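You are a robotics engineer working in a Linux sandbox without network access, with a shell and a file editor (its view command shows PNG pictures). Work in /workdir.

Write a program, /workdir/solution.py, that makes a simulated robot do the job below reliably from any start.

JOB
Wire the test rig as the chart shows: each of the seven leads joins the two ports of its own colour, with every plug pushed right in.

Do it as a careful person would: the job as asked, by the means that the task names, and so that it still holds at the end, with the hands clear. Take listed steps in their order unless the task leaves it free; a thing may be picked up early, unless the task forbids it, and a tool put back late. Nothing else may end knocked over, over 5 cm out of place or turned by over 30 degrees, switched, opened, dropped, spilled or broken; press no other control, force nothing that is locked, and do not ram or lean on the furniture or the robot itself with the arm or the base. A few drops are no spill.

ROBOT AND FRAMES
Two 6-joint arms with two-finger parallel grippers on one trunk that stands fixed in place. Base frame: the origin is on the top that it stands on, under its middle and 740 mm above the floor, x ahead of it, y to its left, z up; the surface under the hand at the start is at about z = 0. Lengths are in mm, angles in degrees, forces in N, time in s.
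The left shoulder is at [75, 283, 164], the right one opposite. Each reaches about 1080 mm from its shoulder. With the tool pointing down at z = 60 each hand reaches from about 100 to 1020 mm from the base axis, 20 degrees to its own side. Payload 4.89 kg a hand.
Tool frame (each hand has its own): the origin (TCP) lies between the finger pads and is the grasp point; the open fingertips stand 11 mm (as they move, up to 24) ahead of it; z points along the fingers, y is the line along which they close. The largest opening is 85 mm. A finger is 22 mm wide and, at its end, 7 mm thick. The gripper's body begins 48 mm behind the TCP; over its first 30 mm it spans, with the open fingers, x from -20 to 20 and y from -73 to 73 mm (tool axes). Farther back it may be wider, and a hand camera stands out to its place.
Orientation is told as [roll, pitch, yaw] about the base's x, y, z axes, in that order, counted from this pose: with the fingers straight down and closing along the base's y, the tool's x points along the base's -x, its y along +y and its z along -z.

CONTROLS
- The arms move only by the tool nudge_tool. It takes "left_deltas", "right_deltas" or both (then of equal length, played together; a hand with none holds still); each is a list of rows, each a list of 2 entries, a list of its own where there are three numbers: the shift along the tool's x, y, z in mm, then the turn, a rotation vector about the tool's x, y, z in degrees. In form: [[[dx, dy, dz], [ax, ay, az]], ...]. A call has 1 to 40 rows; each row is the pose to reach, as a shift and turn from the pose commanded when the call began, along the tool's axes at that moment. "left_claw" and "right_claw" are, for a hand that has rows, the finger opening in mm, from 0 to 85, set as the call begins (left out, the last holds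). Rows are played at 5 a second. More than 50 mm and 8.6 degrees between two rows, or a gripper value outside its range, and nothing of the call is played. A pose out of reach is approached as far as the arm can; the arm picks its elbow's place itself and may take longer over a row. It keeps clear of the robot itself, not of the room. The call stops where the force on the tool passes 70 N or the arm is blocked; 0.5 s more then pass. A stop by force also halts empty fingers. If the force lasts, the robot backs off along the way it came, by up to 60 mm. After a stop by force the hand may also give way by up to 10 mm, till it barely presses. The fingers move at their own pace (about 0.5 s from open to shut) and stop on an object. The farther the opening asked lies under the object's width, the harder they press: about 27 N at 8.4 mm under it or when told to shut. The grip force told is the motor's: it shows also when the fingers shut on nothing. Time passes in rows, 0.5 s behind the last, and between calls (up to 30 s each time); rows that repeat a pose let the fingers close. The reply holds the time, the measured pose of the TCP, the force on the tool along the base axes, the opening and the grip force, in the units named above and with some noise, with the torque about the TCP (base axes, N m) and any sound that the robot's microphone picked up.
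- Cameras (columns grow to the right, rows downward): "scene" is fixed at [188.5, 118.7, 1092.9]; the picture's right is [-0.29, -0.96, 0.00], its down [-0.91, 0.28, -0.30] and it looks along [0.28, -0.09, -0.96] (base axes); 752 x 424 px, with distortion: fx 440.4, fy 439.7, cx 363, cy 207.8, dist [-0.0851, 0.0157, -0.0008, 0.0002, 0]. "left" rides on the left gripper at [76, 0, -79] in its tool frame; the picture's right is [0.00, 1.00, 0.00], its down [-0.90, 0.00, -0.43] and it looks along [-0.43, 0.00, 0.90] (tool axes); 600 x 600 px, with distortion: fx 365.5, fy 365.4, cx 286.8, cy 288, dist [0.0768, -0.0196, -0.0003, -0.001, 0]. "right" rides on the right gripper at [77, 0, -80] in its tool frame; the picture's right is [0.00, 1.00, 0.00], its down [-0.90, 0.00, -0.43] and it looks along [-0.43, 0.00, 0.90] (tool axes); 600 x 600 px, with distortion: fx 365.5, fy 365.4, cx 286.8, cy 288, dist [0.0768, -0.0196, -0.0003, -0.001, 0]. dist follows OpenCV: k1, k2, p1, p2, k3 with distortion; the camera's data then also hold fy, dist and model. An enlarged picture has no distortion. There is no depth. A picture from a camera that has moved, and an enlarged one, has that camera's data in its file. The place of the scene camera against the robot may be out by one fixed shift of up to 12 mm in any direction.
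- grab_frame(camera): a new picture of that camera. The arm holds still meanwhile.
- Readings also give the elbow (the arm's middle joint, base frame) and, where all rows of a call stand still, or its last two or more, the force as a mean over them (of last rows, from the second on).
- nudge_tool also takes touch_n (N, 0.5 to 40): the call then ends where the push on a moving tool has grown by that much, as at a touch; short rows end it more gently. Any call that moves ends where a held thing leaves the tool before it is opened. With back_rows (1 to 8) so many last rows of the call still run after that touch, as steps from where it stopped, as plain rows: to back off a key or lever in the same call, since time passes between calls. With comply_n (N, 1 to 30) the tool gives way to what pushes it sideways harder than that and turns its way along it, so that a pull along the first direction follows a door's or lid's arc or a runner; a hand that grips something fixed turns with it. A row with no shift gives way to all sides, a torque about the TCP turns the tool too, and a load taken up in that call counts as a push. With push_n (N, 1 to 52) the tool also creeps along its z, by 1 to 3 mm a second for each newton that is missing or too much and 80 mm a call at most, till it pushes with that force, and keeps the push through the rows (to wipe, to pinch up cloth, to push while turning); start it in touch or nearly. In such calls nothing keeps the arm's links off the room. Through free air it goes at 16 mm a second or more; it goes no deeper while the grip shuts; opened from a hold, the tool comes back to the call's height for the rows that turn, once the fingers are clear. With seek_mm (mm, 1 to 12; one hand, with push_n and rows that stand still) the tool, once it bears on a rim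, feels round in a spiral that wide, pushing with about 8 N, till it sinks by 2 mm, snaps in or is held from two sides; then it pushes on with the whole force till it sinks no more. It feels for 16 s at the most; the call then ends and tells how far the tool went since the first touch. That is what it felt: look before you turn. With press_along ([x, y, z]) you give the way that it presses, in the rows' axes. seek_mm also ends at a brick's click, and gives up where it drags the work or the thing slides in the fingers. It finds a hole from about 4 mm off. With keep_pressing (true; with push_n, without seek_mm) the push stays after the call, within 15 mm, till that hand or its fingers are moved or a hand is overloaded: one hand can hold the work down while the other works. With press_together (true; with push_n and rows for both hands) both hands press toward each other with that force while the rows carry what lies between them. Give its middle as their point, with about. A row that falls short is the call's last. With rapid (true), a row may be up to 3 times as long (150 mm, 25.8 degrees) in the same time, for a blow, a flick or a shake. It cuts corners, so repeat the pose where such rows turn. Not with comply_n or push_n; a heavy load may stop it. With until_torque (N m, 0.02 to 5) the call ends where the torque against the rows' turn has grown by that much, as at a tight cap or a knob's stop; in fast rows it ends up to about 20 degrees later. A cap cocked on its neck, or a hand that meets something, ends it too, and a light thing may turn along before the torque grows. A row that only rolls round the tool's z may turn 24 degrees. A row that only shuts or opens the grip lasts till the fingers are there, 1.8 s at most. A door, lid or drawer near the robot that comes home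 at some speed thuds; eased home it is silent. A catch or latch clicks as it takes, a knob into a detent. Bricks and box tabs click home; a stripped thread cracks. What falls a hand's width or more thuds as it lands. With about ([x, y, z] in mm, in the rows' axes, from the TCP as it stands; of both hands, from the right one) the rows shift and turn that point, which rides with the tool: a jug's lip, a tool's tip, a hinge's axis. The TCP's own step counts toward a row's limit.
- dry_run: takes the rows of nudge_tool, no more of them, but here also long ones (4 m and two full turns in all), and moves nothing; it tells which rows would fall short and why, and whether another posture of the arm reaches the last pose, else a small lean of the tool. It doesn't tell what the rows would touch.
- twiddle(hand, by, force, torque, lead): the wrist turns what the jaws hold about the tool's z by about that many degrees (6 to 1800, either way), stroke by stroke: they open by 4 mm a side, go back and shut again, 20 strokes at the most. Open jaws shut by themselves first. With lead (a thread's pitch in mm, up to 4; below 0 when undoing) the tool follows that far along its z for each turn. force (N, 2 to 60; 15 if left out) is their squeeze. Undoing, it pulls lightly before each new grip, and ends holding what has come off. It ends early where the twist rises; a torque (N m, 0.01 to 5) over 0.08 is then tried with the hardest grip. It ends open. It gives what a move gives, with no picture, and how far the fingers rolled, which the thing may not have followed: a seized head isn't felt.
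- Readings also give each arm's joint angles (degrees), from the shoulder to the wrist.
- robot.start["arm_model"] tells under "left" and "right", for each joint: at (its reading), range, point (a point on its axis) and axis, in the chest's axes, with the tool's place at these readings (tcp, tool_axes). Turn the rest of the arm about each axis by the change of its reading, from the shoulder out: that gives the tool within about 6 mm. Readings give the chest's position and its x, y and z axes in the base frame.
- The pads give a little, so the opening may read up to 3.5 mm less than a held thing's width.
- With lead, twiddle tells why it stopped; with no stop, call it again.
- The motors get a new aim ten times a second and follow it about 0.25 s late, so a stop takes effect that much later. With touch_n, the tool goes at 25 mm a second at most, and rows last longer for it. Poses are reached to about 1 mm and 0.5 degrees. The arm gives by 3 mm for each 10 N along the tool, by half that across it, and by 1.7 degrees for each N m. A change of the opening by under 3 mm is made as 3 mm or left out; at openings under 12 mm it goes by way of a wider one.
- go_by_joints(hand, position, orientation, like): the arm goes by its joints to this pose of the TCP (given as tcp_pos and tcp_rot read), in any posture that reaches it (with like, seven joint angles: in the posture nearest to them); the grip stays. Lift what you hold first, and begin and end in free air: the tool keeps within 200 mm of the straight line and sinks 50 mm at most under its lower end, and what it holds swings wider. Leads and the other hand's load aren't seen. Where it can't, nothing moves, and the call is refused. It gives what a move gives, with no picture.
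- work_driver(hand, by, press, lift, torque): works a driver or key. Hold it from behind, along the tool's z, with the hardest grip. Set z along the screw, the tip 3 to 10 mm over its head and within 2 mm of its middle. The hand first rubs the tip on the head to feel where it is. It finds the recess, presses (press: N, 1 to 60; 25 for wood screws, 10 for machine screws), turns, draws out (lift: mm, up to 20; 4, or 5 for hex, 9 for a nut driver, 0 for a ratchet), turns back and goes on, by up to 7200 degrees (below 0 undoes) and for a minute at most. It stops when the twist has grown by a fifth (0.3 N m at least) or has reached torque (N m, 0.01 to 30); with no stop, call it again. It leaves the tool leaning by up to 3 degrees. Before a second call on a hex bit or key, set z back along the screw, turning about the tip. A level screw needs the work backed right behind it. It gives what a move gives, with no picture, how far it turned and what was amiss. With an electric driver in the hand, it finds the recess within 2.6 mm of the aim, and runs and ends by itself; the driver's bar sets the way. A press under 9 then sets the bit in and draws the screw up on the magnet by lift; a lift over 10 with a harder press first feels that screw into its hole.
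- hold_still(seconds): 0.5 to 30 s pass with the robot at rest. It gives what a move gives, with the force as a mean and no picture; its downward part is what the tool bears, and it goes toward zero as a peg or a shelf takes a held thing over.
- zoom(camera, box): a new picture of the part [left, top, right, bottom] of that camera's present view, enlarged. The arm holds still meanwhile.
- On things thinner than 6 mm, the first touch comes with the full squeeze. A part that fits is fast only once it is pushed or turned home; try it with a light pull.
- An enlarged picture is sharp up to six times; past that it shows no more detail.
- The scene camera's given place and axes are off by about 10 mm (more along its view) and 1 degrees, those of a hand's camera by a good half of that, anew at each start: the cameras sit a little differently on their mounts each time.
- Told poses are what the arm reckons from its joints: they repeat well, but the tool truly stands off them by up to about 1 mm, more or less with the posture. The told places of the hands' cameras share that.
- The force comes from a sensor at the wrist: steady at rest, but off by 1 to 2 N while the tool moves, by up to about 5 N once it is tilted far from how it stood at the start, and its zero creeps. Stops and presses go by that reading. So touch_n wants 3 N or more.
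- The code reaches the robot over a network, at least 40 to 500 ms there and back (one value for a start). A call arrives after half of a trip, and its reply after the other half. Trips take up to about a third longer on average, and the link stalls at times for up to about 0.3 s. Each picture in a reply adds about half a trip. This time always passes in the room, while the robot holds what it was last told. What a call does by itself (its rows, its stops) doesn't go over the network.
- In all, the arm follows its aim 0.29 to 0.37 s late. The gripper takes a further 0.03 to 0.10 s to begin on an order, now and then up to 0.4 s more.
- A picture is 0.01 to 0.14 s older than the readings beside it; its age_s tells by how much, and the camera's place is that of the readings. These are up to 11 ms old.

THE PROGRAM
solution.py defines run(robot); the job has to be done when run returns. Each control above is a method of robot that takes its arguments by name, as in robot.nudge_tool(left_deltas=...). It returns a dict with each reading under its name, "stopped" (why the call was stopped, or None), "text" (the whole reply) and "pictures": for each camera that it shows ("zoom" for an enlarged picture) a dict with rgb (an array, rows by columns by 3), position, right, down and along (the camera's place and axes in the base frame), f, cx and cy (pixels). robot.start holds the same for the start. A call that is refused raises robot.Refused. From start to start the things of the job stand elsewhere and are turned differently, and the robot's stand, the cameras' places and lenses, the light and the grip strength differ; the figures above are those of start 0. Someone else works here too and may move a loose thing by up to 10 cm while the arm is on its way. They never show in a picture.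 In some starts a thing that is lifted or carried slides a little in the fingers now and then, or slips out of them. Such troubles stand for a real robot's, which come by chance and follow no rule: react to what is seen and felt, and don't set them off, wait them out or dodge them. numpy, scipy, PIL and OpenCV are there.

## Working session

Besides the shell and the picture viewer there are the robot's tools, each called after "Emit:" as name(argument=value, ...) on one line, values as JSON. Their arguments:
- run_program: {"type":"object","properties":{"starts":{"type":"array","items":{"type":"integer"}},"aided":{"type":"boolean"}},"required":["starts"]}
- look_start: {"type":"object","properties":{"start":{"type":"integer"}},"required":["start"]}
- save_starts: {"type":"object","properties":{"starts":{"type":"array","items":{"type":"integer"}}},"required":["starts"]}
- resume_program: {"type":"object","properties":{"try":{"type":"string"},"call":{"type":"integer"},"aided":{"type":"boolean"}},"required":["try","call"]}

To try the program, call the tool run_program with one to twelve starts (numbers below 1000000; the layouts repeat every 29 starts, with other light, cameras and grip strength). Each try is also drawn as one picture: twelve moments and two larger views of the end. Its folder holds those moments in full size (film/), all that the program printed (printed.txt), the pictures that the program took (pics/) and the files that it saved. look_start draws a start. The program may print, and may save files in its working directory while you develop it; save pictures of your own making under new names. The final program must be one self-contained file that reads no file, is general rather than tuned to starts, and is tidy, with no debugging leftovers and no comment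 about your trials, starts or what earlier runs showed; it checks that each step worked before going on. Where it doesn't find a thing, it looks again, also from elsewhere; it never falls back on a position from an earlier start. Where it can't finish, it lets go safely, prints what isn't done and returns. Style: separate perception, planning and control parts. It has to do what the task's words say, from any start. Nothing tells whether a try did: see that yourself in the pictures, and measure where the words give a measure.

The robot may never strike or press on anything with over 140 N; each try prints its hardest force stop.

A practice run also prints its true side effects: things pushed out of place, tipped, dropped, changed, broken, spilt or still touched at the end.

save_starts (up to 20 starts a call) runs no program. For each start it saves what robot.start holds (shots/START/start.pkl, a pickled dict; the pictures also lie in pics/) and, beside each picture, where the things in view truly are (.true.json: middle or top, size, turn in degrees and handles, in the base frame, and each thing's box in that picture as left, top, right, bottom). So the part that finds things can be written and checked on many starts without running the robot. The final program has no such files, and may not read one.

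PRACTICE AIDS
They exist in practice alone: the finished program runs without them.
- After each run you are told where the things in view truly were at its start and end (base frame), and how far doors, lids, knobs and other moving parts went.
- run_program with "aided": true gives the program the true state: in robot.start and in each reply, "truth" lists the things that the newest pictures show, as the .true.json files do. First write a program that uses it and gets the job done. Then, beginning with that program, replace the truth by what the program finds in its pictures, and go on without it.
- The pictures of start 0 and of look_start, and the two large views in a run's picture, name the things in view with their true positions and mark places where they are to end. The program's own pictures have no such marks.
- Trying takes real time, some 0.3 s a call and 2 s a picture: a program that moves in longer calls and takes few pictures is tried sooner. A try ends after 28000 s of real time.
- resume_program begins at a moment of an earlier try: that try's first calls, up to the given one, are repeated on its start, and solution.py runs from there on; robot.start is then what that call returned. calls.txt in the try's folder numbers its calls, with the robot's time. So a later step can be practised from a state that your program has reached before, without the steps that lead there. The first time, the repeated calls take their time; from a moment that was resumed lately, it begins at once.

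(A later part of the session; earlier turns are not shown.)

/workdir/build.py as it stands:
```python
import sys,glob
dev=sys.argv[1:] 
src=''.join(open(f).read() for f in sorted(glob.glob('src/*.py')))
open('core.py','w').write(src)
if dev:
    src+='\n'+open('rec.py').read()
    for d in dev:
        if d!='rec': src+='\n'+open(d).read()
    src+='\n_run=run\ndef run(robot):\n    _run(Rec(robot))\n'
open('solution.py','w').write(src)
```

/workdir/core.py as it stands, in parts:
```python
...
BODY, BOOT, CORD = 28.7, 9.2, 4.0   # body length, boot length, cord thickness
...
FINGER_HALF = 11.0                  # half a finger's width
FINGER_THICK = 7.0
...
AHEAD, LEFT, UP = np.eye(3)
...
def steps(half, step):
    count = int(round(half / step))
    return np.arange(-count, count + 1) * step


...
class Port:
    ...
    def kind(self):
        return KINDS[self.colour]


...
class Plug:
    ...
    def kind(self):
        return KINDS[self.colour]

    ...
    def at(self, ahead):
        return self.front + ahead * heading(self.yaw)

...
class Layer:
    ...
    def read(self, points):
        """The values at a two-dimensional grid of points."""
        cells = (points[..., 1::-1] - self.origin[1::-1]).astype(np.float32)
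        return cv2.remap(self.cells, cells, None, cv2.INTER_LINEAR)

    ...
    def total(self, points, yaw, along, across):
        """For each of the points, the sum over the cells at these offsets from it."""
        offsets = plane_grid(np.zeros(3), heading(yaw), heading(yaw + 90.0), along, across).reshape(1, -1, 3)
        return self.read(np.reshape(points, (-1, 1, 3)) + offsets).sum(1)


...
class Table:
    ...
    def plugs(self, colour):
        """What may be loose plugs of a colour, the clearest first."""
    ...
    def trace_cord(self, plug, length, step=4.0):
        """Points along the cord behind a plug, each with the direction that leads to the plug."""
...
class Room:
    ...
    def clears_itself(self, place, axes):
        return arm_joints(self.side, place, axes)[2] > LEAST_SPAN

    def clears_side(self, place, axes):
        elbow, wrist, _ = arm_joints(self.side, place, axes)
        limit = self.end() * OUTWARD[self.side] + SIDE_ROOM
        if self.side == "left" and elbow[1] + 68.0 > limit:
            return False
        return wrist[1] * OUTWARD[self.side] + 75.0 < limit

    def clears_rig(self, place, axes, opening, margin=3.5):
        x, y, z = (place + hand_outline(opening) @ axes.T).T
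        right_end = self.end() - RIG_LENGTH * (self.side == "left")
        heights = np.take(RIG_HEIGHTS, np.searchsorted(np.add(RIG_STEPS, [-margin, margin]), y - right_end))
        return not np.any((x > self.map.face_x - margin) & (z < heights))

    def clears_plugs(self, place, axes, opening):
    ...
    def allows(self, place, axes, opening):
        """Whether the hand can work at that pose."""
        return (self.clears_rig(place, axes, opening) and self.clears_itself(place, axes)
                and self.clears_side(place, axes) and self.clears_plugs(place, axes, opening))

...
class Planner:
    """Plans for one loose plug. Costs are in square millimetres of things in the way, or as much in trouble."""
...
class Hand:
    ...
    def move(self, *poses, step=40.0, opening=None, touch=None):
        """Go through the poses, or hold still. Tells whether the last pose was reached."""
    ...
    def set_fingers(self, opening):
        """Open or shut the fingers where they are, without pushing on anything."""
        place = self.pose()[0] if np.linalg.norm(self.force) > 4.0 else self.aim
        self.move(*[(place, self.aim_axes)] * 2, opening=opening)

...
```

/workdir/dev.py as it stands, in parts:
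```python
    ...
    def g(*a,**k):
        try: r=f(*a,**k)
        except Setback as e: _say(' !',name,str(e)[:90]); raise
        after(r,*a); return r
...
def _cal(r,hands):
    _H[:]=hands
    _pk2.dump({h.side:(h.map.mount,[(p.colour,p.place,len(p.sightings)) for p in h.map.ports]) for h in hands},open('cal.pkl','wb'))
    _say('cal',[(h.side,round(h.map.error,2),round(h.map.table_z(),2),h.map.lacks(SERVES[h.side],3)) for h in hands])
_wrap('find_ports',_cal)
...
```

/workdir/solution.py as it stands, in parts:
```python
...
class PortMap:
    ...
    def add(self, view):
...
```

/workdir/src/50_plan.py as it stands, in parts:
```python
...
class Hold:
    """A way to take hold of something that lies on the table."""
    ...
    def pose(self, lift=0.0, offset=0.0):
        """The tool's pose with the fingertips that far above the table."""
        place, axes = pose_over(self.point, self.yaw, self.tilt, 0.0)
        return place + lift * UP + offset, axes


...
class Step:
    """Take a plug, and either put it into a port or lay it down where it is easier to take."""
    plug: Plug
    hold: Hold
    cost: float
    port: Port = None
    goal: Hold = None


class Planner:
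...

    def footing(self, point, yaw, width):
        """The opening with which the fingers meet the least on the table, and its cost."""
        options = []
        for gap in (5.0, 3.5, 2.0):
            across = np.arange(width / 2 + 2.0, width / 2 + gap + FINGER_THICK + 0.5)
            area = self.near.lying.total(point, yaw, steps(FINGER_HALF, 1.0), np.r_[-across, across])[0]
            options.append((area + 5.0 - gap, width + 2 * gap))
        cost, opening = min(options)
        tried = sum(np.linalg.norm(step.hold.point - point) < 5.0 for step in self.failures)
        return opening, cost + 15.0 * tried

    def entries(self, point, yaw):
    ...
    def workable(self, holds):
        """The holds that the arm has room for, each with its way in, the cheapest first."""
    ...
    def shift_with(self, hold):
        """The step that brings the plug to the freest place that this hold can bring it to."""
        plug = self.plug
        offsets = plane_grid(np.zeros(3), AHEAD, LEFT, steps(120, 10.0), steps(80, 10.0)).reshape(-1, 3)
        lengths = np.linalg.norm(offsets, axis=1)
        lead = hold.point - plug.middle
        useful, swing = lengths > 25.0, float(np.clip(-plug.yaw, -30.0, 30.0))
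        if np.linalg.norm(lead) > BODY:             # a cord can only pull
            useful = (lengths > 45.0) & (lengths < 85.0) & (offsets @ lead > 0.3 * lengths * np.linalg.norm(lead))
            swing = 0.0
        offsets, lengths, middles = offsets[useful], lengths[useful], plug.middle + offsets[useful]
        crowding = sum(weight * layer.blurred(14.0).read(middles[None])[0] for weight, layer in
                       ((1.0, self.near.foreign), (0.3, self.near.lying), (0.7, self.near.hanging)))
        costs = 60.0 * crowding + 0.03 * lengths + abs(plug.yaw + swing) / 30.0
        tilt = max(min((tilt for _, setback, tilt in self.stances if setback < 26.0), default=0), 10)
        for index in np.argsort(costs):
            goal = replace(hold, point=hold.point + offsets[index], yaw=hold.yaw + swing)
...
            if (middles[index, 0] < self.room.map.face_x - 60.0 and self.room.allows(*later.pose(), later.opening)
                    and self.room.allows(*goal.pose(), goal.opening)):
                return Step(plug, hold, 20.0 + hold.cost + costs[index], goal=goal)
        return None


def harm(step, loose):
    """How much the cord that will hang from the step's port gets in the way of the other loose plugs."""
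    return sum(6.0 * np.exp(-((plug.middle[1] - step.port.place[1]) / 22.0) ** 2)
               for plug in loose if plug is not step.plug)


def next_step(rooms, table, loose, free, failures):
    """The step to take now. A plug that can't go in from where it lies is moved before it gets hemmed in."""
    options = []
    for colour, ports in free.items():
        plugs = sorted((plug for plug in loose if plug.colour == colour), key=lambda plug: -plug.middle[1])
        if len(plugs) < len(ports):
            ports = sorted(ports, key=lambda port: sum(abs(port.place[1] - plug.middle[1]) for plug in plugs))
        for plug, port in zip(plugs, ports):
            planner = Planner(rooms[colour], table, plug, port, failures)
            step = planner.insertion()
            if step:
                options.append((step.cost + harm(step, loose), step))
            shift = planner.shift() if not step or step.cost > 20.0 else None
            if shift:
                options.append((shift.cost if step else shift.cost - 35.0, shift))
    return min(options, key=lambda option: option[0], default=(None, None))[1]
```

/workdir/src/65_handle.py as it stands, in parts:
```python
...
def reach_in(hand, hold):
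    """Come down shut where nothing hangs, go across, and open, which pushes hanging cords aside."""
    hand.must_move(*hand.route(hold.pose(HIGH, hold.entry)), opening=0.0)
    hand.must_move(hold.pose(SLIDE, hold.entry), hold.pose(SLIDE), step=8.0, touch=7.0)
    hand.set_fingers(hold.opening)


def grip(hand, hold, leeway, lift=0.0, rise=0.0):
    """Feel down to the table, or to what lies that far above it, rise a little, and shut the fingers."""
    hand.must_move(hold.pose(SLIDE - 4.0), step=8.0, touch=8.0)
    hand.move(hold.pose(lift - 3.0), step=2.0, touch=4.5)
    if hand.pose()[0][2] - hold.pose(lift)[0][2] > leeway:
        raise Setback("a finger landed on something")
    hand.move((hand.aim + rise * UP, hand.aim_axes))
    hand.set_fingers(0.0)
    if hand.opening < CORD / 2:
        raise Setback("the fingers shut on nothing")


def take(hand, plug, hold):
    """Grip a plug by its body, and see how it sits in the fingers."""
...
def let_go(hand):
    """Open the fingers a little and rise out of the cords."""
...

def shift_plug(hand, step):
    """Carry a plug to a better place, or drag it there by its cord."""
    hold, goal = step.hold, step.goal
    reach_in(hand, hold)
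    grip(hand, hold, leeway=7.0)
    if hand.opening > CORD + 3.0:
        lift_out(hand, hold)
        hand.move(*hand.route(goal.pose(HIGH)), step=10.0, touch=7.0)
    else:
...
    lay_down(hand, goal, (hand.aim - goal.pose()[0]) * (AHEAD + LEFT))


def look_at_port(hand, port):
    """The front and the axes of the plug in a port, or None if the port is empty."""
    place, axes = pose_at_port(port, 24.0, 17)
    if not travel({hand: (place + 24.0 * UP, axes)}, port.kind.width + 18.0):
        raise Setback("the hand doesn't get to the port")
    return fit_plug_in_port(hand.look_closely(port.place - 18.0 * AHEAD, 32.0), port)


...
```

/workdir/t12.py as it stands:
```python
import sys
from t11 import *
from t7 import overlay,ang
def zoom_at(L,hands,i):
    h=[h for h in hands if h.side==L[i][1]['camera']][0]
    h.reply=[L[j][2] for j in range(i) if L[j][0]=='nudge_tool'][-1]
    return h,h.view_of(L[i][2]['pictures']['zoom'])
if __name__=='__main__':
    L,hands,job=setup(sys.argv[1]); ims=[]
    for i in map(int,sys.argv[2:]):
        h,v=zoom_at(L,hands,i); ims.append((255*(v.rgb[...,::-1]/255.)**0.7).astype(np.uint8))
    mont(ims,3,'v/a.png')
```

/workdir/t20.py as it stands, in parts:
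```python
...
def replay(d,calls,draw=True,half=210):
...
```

View /workdir/v/a.png

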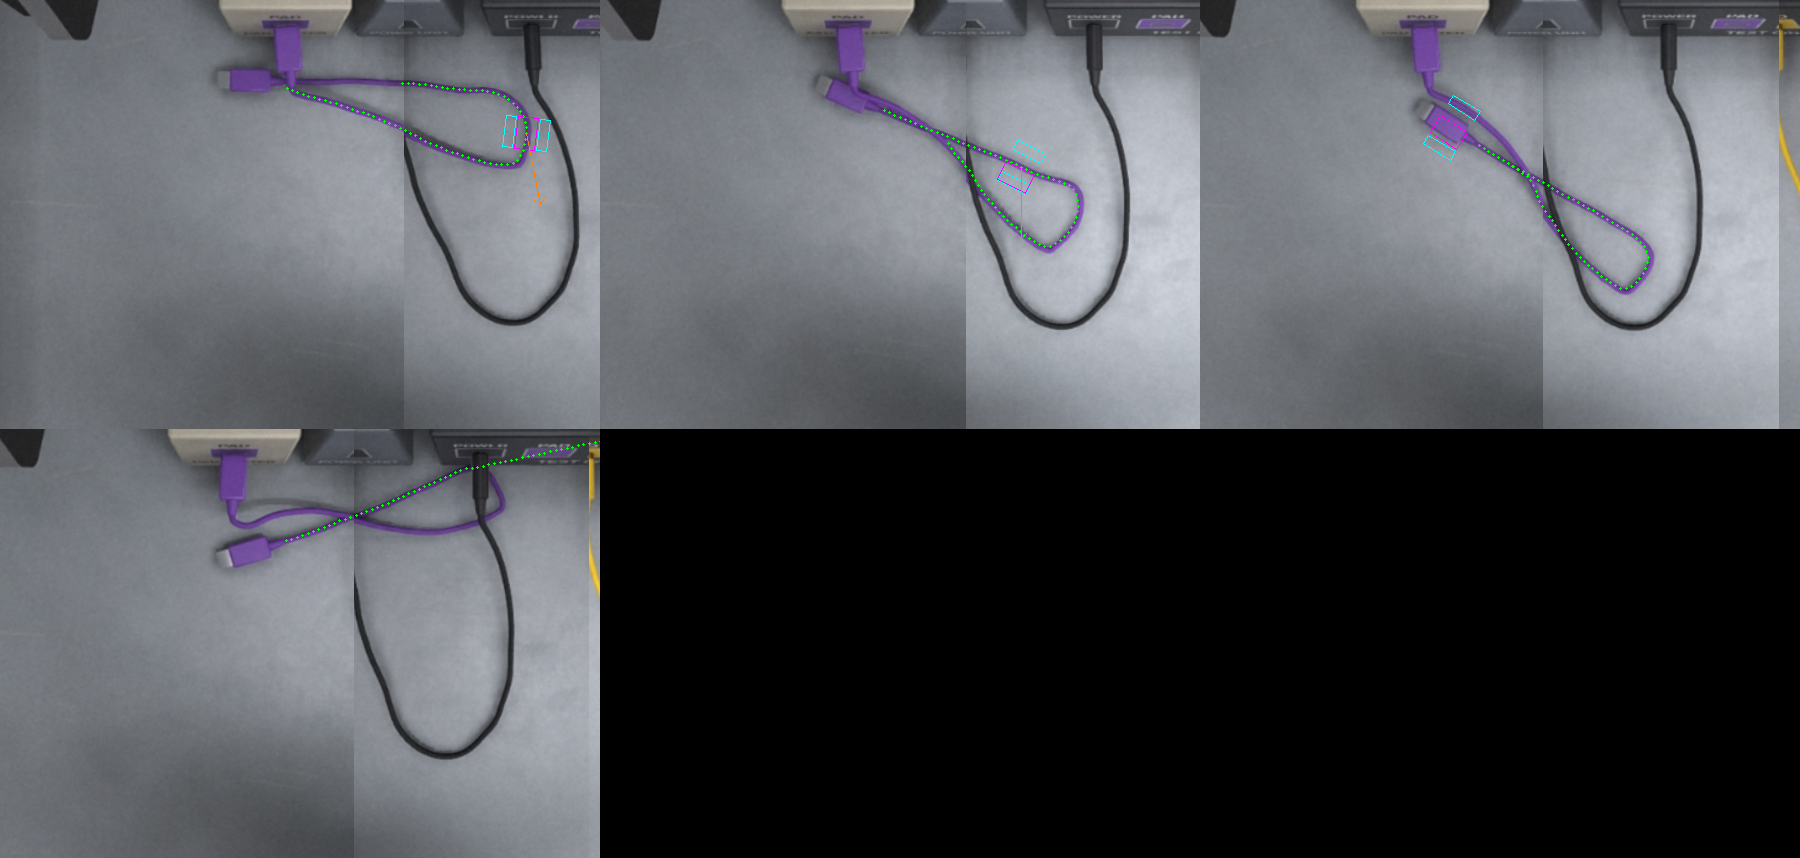

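```bash
cd /workdir && python3 - <<'EOF'
def sub(path, old, new):
    s=open(path).read(); assert s.count(old)==1,(path,old,s.count(old)); open(path,'w').write(s.replace(old,new))
sub('src/50_plan.py','''        cost, opening = min(options)
        tried = sum(np.linalg.norm(step.hold.point - point) < 5.0 for step in self.failures)
        return opening, cost + 15.0 * tried
''','''        cost, opening = min(options)
        return opening, cost + 15.0 * self.tries_at(point)
''')
sub('src/50_plan.py','''    def footing(self, point, yaw, width):''','''    def tries_at(self, point):
        return sum(np.linalg.norm(step.hold.point - point) < 5.0 for step in self.failures)

    def footing(self, point, yaw, width):''')
sub('src/50_plan.py','''        return None


def harm''','''        return None

    def rake(self):
        """A stroke of the shut fingers that draws the plug away from the rig, where there is no room to grip it."""
        plug, holds = self.plug, []
        spots = [(plug.at(-setback), plug.kind.width, abs(setback - 36) / 2) for setback in range(4, 37, 8)]
        spots += [(point, CORD, index) for index, (point, _) in enumerate(self.table.trace_cord(plug, 160.0)[1::2])]
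        for point, width, extra in spots:
            start = point + (width / 2 + FINGER_HALF + 6.0) * AHEAD
            cost = self.near.lying.total(start, 0.0, steps(FINGER_HALF, 1.0), steps(FINGER_THICK, 1.0))[0]
            holds += [Hold(start, 0.0, tilt, 0.0, cost + extra + tilt / 5 + 15.0 * self.tries_at(start))
                      for tilt in (10, 20, 30)]
        for hold in self.workable(holds):
            goal = replace(hold, point=hold.point - 80.0 * AHEAD)
            if self.room.allows(*goal.pose(), 0.0):
                return Step(plug, hold, 60.0 + hold.cost, goal=goal)
        return None


def harm''')
sub('src/50_plan.py','''            shift = planner.shift() if not step or step.cost > 20.0 else None
''','''            shift = planner.shift() if not step or step.cost > 20.0 else None
            if not step and not shift:
                shift = planner.rake()
''')
sub('src/50_plan.py','''"""Take a plug, and either put it into a port or lay it down where it is easier to take."""''','''"""Put a plug into a port, or bring it to a goal where it is easier to take."""''')
sub('src/65_handle.py','''def grip(hand, hold, leeway, lift=0.0, rise=0.0):
    """Feel down to the table, or to what lies that far above it, rise a little, and shut the fingers."""
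''','''def feel_down(hand, hold, leeway, lift=0.0, rise=0.0):
    """Feel down to the table, or to what lies that far above it, and rise a little."""
''')
sub('src/65_handle.py','''    hand.move((hand.aim + rise * UP, hand.aim_axes))
    hand.set_fingers(0.0)
''','''    hand.move((hand.aim + rise * UP, hand.aim_axes))


def grip(hand, hold, **descent):
    feel_down(hand, hold, **descent)
    hand.set_fingers(0.0)
''')
sub('src/65_handle.py','''def look_at_port(hand, port):''','''def rake_plug(hand, step):
    """Draw the shut fingers over the table, and the plug with them."""
    reach_in(hand, step.hold)
    feel_down(hand, step.hold, leeway=7.0, rise=1.0)
    hand.move((hand.aim + step.goal.point - step.hold.point, hand.aim_axes), step=8.0, touch=8.0)
    let_go(hand)


def look_at_port(hand, port):''')
sub('src/80_work.py','''            shift_plug(hand, step)
''','''            (shift_plug if step.hold.opening else rake_plug)(hand, step)
''')
EOF
python3 build.py rec dev.py && python3 t20.py 035_start118 174 183 2>&1 | tail -12; tail -3 runs/035_start118/calls.txt; head -3 runs/035_start118/calls.txt
```

```text
174 {'purple': [(array([395., 491.]), 105, 0.92), (array([421., 388.]), -97, 0.4), (array([418., 489.]), 103, 0.35)]}
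   -> None 1.9s
183 {'purple': [(array([396., 490.]), 105, 0.94), (array([423., 383.]), -99, 0.38)]}
   -> None 1.6s
856 2266.4 s grab_frame
857 2266.7 s grab_frame
858 2282.6 s nudge_tool
1 15.4 s nudge_tool
2 22.1 s nudge_tool
3 22.3 s grab_frame
```

```bash
cd /workdir && cat > t24.py <<'EOF'
from t20 import *
L,hands,job,T=replay('runs/'+sys.argv[1],[int(sys.argv[2])])
c=sys.argv[3]; plug=T.plugs(c)[0]; port=[p for p in job.ports if p.colour==c and p not in job.filled][0]
room=job.hand_for[c].room; P=Planner(room,T,plug,port,[])
spots = [(plug.at(-setback), plug.kind.width) for setback in range(4, 37, 8)]+[(point, CORD) for point, _ in T.trace_cord(plug, 160.0)[1::2]]
for point,width in spots:
    start = point + (width / 2 + FINGER_HALF + 6.0) * AHEAD
    cost = P.near.lying.total(start, 0.0, steps(FINGER_HALF, 1.0), steps(FINGER_THICK, 1.0))[0]
    o=[]
    for t in (10,20,30):
        h=Hold(start,0.,t,0.); g=replace(h,point=start-80*AHEAD)
        o.append(''.join('.X'[not v] for p in (h.pose(),g.pose()) for v in (room.clears_rig(*p,0),room.clears_itself(*p),room.clears_side(*p),room.clears_plugs(*p,0))))
    print(start[:2].round(),round(cost),o)
EOF
python3 t24.py 035_start118 174 purple
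```

```text
174 {'purple': [(array([395., 491.]), 105, 0.92), (array([421., 388.]), -97, 0.4), (array([418., 489.]), 103, 0.35)]}
   -> None 1.8s
[421. 487.] 63 ['...X.X..', '...X.X..', '.X...X..']
[423. 479.] 43 ['...X.X..', '...X.X..', '.X.X.X..']
[425. 471.] 18 ['...X.X..', '...X.X..', '.X.X.X..']
[427. 464.] 96 ['...X.X..', '...X.X..', '.X.X.X..']
[429. 456.] 130 ['...X.X..', '...X.X..', '.X.X.X..']
[426. 447.] 152 ['...X.X..', '.X.X.X..', '.X...X..']
[429. 439.] 143 ['...X.X..', '...X.X..', '.X...X..']
[431. 431.] 101 ['...X.X..', '...X.X..', '.X.X.X..']
[434. 424.] 85 ['...X.X..', '...X.X..', '.X.X.X..']
[437. 417.] 19 ['...X.X..', '...X.X..', '.X.X.X..']
[440. 409.] 0 ['...X.X..', '...X.X..', '.X.X.X..']
[443. 401.] 0 ['...X.X..', '...X.X..', '.X.X.X..']
[445. 394.] 0 ['X..X.X..', '...X.X..', '.X.X.X..']
[448. 386.] 37 ['X..X.X..', 'X..X.X..', 'XX.X.X..']
[452. 379.] 86 ['X..X.X..', 'X..X.X..', 'XX.X.X..']
[455. 372.] 135 ['X..X....', 'X..X.X..', 'XX.X.X..']
[458. 365.] 184 ['X..X....', 'X..X.X..', 'XX.X.X..']
[461. 357.] 232 ['X..X....', 'X..X.X..', 'XX.X.X..']
[465. 350.] 281 ['X..X....', 'X..X.X..', 'XX.X.X..']
[468. 343.] 330 ['X..X....', 'X..X.X..', 'X..X.X..']
[471. 335.] 345 ['X..X....', 'X..X.X..', 'X..X.X..']
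[475. 328.] 345 ['X..X....', 'X..X.X..', 'X..X.X..']
[476. 320.] 345 ['X..X....', 'X..X.X..', 'X..X.X..']
[477. 312.] 345 ['X..X....', 'X..X.X..', 'X..X.X..']
[479. 305.] 345 ['X.......', 'X..X.X..', 'X..X.X..']
```

```bash
cd /workdir && cp -r src old5_rake && python3 - <<'EOF'
import re
def sub(path, old, new):
    s=open(path).read(); assert s.count(old)==1,(path,old,s.count(old)); open(path,'w').write(s.replace(old,new))
s=open('src/50_plan.py').read()
a=s.index('\n    def rake(self):'); b=s.index('\n\ndef harm')
open('src/50_plan.py','w').write(s[:a]+s[b:])
sub('src/50_plan.py','''        cost, opening = min(options)
        return opening, cost + 15.0 * self.tries_at(point)
''','''        cost, opening = min(options)
        tried = sum(np.linalg.norm(step.hold.point - point) < 5.0 for step in self.failures)
        return opening, cost + 15.0 * tried
''')
sub('src/50_plan.py','''    def tries_at(self, point):
        return sum(np.linalg.norm(step.hold.point - point) < 5.0 for step in self.failures)

''','')
sub('src/50_plan.py','''            if not step and not shift:
                shift = planner.rake()
''','')
sub('src/65_handle.py','''def feel_down(hand, hold, leeway, lift=0.0, rise=0.0):
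    """Feel down to the table, or to what lies that far above it, and rise a little."""
''','''def grip(hand, hold, leeway, lift=0.0, rise=0.0):
    """Feel down to the table, or to what lies that far above it, rise a little, and shut the fingers."""
''')
sub('src/65_handle.py','''    hand.move((hand.aim + rise * UP, hand.aim_axes))


def grip(hand, hold, **descent):
    feel_down(hand, hold, **descent)
    hand.set_fingers(0.0)
''','''    hand.move((hand.aim + rise * UP, hand.aim_axes))
    hand.set_fingers(0.0)
''')
s=open('src/65_handle.py').read()
a=s.index('def rake_plug'); b=s.index('def look_at_port')
open('src/65_handle.py','w').write(s[:a]+s[b:])
sub('src/80_work.py','(shift_plug if step.hold.opening else rake_plug)(hand, step)','shift_plug(hand, step)')
EOF
diff -r old4 src; python3 build.py; awk 'length>120{print FILENAME": "FNR}' solution.py; python3 -c "import solution"; python3 - <<'EOF'
import ast,re
src=open('/workdir/solution.py').read(); t=ast.parse(src)
names=set()
for n in ast.walk(t):
    if isinstance(n,(ast.FunctionDef,ast.ClassDef)): names.add(n.name)
    if isinstance(n,ast.Name) and isinstance(n.ctx,ast.Store): names.add(n.id)
    if isinstance(n,ast.Attribute) and isinstance(n.ctx,ast.Store): names.add(n.attr)
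    if isinstance(n,ast.alias): names.add(n.asname or n.name)
print([n for n in sorted(names) if len(re.findall(r'\b'+n+r'\b',src))<2])
EOF
grep -n "\.error\|print(" solution.py
```

```text
diff -r old4/30_table.py src/30_table.py
197c197
<     def surroundings(self, plug, radius=170):
---
>     def surroundings(self, plug, radius=250):
diff -r old4/50_plan.py src/50_plan.py
23c23
<     """Take a plug, and either put it into a port or lay it down where it is easier to take."""
---
>     """Put a plug into a port, or bring it to a goal where it is easier to take."""
94,95c94,96
<         spots += [(point, yaw, CORD + 3.0, 12.0 + index)
<                   for index, (point, yaw) in enumerate(self.table.trace_cord(plug, 160.0)[2::2])]
---
>         for index, (point, yaw) in enumerate(self.table.trace_cord(plug, 320.0)[2::2]):
>             covered = self.near.hanging.total(point, yaw, steps(FINGER_HALF, 1.0), steps(7, 1.0))[0]
>             spots.append((point, yaw, CORD + 3.0, 12.0 + index + min(0.3 * covered, 18.0)))
109,121c110,118
<         lead = np.linalg.norm(hold.point - plug.middle)
<         if lead > BODY:             # held by its cord, the plug trails behind the hand
<             pulls = (lengths > 45.0) & (lengths < 85.0) & (offsets @ (hold.point - plug.middle) > 0.3 * lengths * lead)
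<             offsets, lengths, swing = offsets[pulls], lengths[pulls], 0.0
<             middles = hold.point + offsets * (1.0 - lead / lengths[:, None])
<             yaws = np.degrees(np.arctan2(-offsets[:, 1], -offsets[:, 0]))
<         else:
<             offsets, lengths = offsets[lengths > 25.0], lengths[lengths > 25.0]
<             swing = float(np.clip(-plug.yaw, -30.0, 30.0))
<             middles, yaws = plug.middle + offsets, np.full(len(offsets), plug.yaw + swing)
<         crowding = (self.near.foreign.blurred(14.0).read(middles[None])[0]
<                     + 0.3 * self.near.lying.blurred(14.0).read(middles[None])[0])
<         costs = 60.0 * crowding + 0.03 * lengths + np.abs(yaws) / 30.0
---
>         lead = hold.point - plug.middle
>         useful, swing = lengths > 25.0, float(np.clip(-plug.yaw, -30.0, 30.0))
>         if np.linalg.norm(lead) > BODY:             # a cord can only pull
>             useful = (lengths > 45.0) & (lengths < 85.0) & (offsets @ lead > 0.3 * lengths * np.linalg.norm(lead))
>             swing = 0.0
>         offsets, lengths, middles = offsets[useful], lengths[useful], plug.middle + offsets[useful]
>         crowding = sum(weight * layer.blurred(14.0).read(middles[None])[0] for weight, layer in
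>                        ((1.0, self.near.foreign), (0.3, self.near.lying), (0.7, self.near.hanging)))
>         costs = 60.0 * crowding + 0.03 * lengths + abs(plug.yaw + swing) / 30.0
125c122
<             later = Hold(middles[index] - 18.0 * AHEAD, yaws[index], tilt, plug.kind.width + 10.0)
---
>             later = Hold(middles[index] - 18.0 * AHEAD, plug.yaw + swing, tilt, plug.kind.width + 10.0)
diff -r old4/60_control.py src/60_control.py
87c87
<         if pull > 3.0:
---
>         if pull > 4.0:
diff -r old4/65_handle.py src/65_handle.py
125c125
<     for attempt in range(2):
---
>     def advance():
127,131c127,132
<         if grasp.depth(hand, port) > 2.8:
<             return
<         if attempt == 0:
<             hand.seek(force=10.0, width=4.0)
<     raise Setback("the pin doesn't find the hole")
---
>         return grasp.depth(hand, port)
> 
>     if advance() < 2.8:
>         hand.seek(force=10.0, width=4.0)
>         if advance() < 1.5:
>             raise Setback("the pin doesn't find the hole")
198c199
<         hand.move(hold.pose(LOW / 2), goal.pose(LOW / 2), step=8.0, touch=6.0)
---
>         hand.move(hold.pose(LOW / 2), goal.pose(LOW / 2), step=8.0, touch=8.0)
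[]
290:        self.error = float(np.sqrt(np.mean(result.fun[7 + len(self.ports):] ** 2))) * 0.4
1481:            print("setback:", setback)
1526:        print("Not done: no lead is plugged in, as the ports weren't all found.")
1532:        print("refused:", refusal)
1536:    print("Not done: the leads " + ", ".join(job.undone()) if job.undone() else "All seven leads are plugged in.")
```

```bash
cd /workdir && python3 - <<'EOF'
def sub(path, old, new):
    s=open(path).read(); assert s.count(old)==1,(path,old,s.count(old)); open(path,'w').write(s.replace(old,new))
sub('src/20_view.py','''        self.error = float(np.sqrt(np.mean(result.fun[7 + len(self.ports):] ** 2))) * 0.4
''','')
sub('dev.py','round(h.map.error,2),','')
EOF
python3 build.py && python3 -c "import solution" && tail -22 solution.py && grep -n "open(\|pickle\|truth" solution.py; cp solution.py final_A.py; cat verify.py
```

```text
            if self.looks % 4 == 2:
                self.unsure.update(port for port in self.ports if port not in self.home)

    def undone(self):
        return [colour for colour in KINDS if sum(port.colour == colour for port in self.home) < 2]


def run(robot):
    filled = set()
    hands = [Hand(robot, side, filled) for side in SERVES]
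    if not find_ports(hands):
        print("Not done: no lead is plugged in, as the ports weren't all found.")
        return
    job = Job(hands, filled)
    try:
        job.work()
    except robot.Refused as refusal:
        print("refused:", refusal)
        for hand in hands:
            let_go(hand)
    travel({hand: rest_pose(hand) for hand in hands})
    print("Not done: the leads " + ", ".join(job.undone()) if job.undone() else "All seven leads are plugged in.")
import sys,re
from t12 import *
ims=[]
for d in sys.argv[1:]:
    N=open(d+'/notes.txt').read().splitlines()
    cur=None; snap={}; last={}
    for l in N:
        m=re.search(r'STEP t\d+ (\w+) .*-> (-?\d+)',l)
        if m: cur=(m[1],round(int(m[2])))
        m=re.search(r'^ *(\d+)   port (\w+) (-?\d+) (\[\s*(-?\d+\.\d*)|EMPTY)',l)
        if m: cur=(m[2],int(m[3])); last[cur]=(int(m[1]),m[5])
        if ' push ' in l and "'snap'" in l: snap[cur]=snap.get(cur,0)+1
    print(d[5:],'ports',len(last),'no snap heard:',[(k,last[k][1]) for k in last if k not in snap],'twice:',[k for k in snap if snap[k]>1],'blue/green gaps',[last[k][1] for k in last if k[0] in('blue','green')])
    L,hands,job=setup(d)
    for k in sorted(last,key=lambda k:k[1]):
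        if k[0] in('blue','green'):
            h,v=zoom_at(L,hands,last[k][0]); im=cv2.resize((255*(v.rgb[...,::-1]/255.)**0.7).astype(np.uint8),(190,190),interpolation=cv2.INTER_AREA)
            cv2.putText(im,d.split('start')[1],(3,185),0,0.5,(0,255,255),1); ims.append(im)
mont(ims,8,'v/a.png')
```

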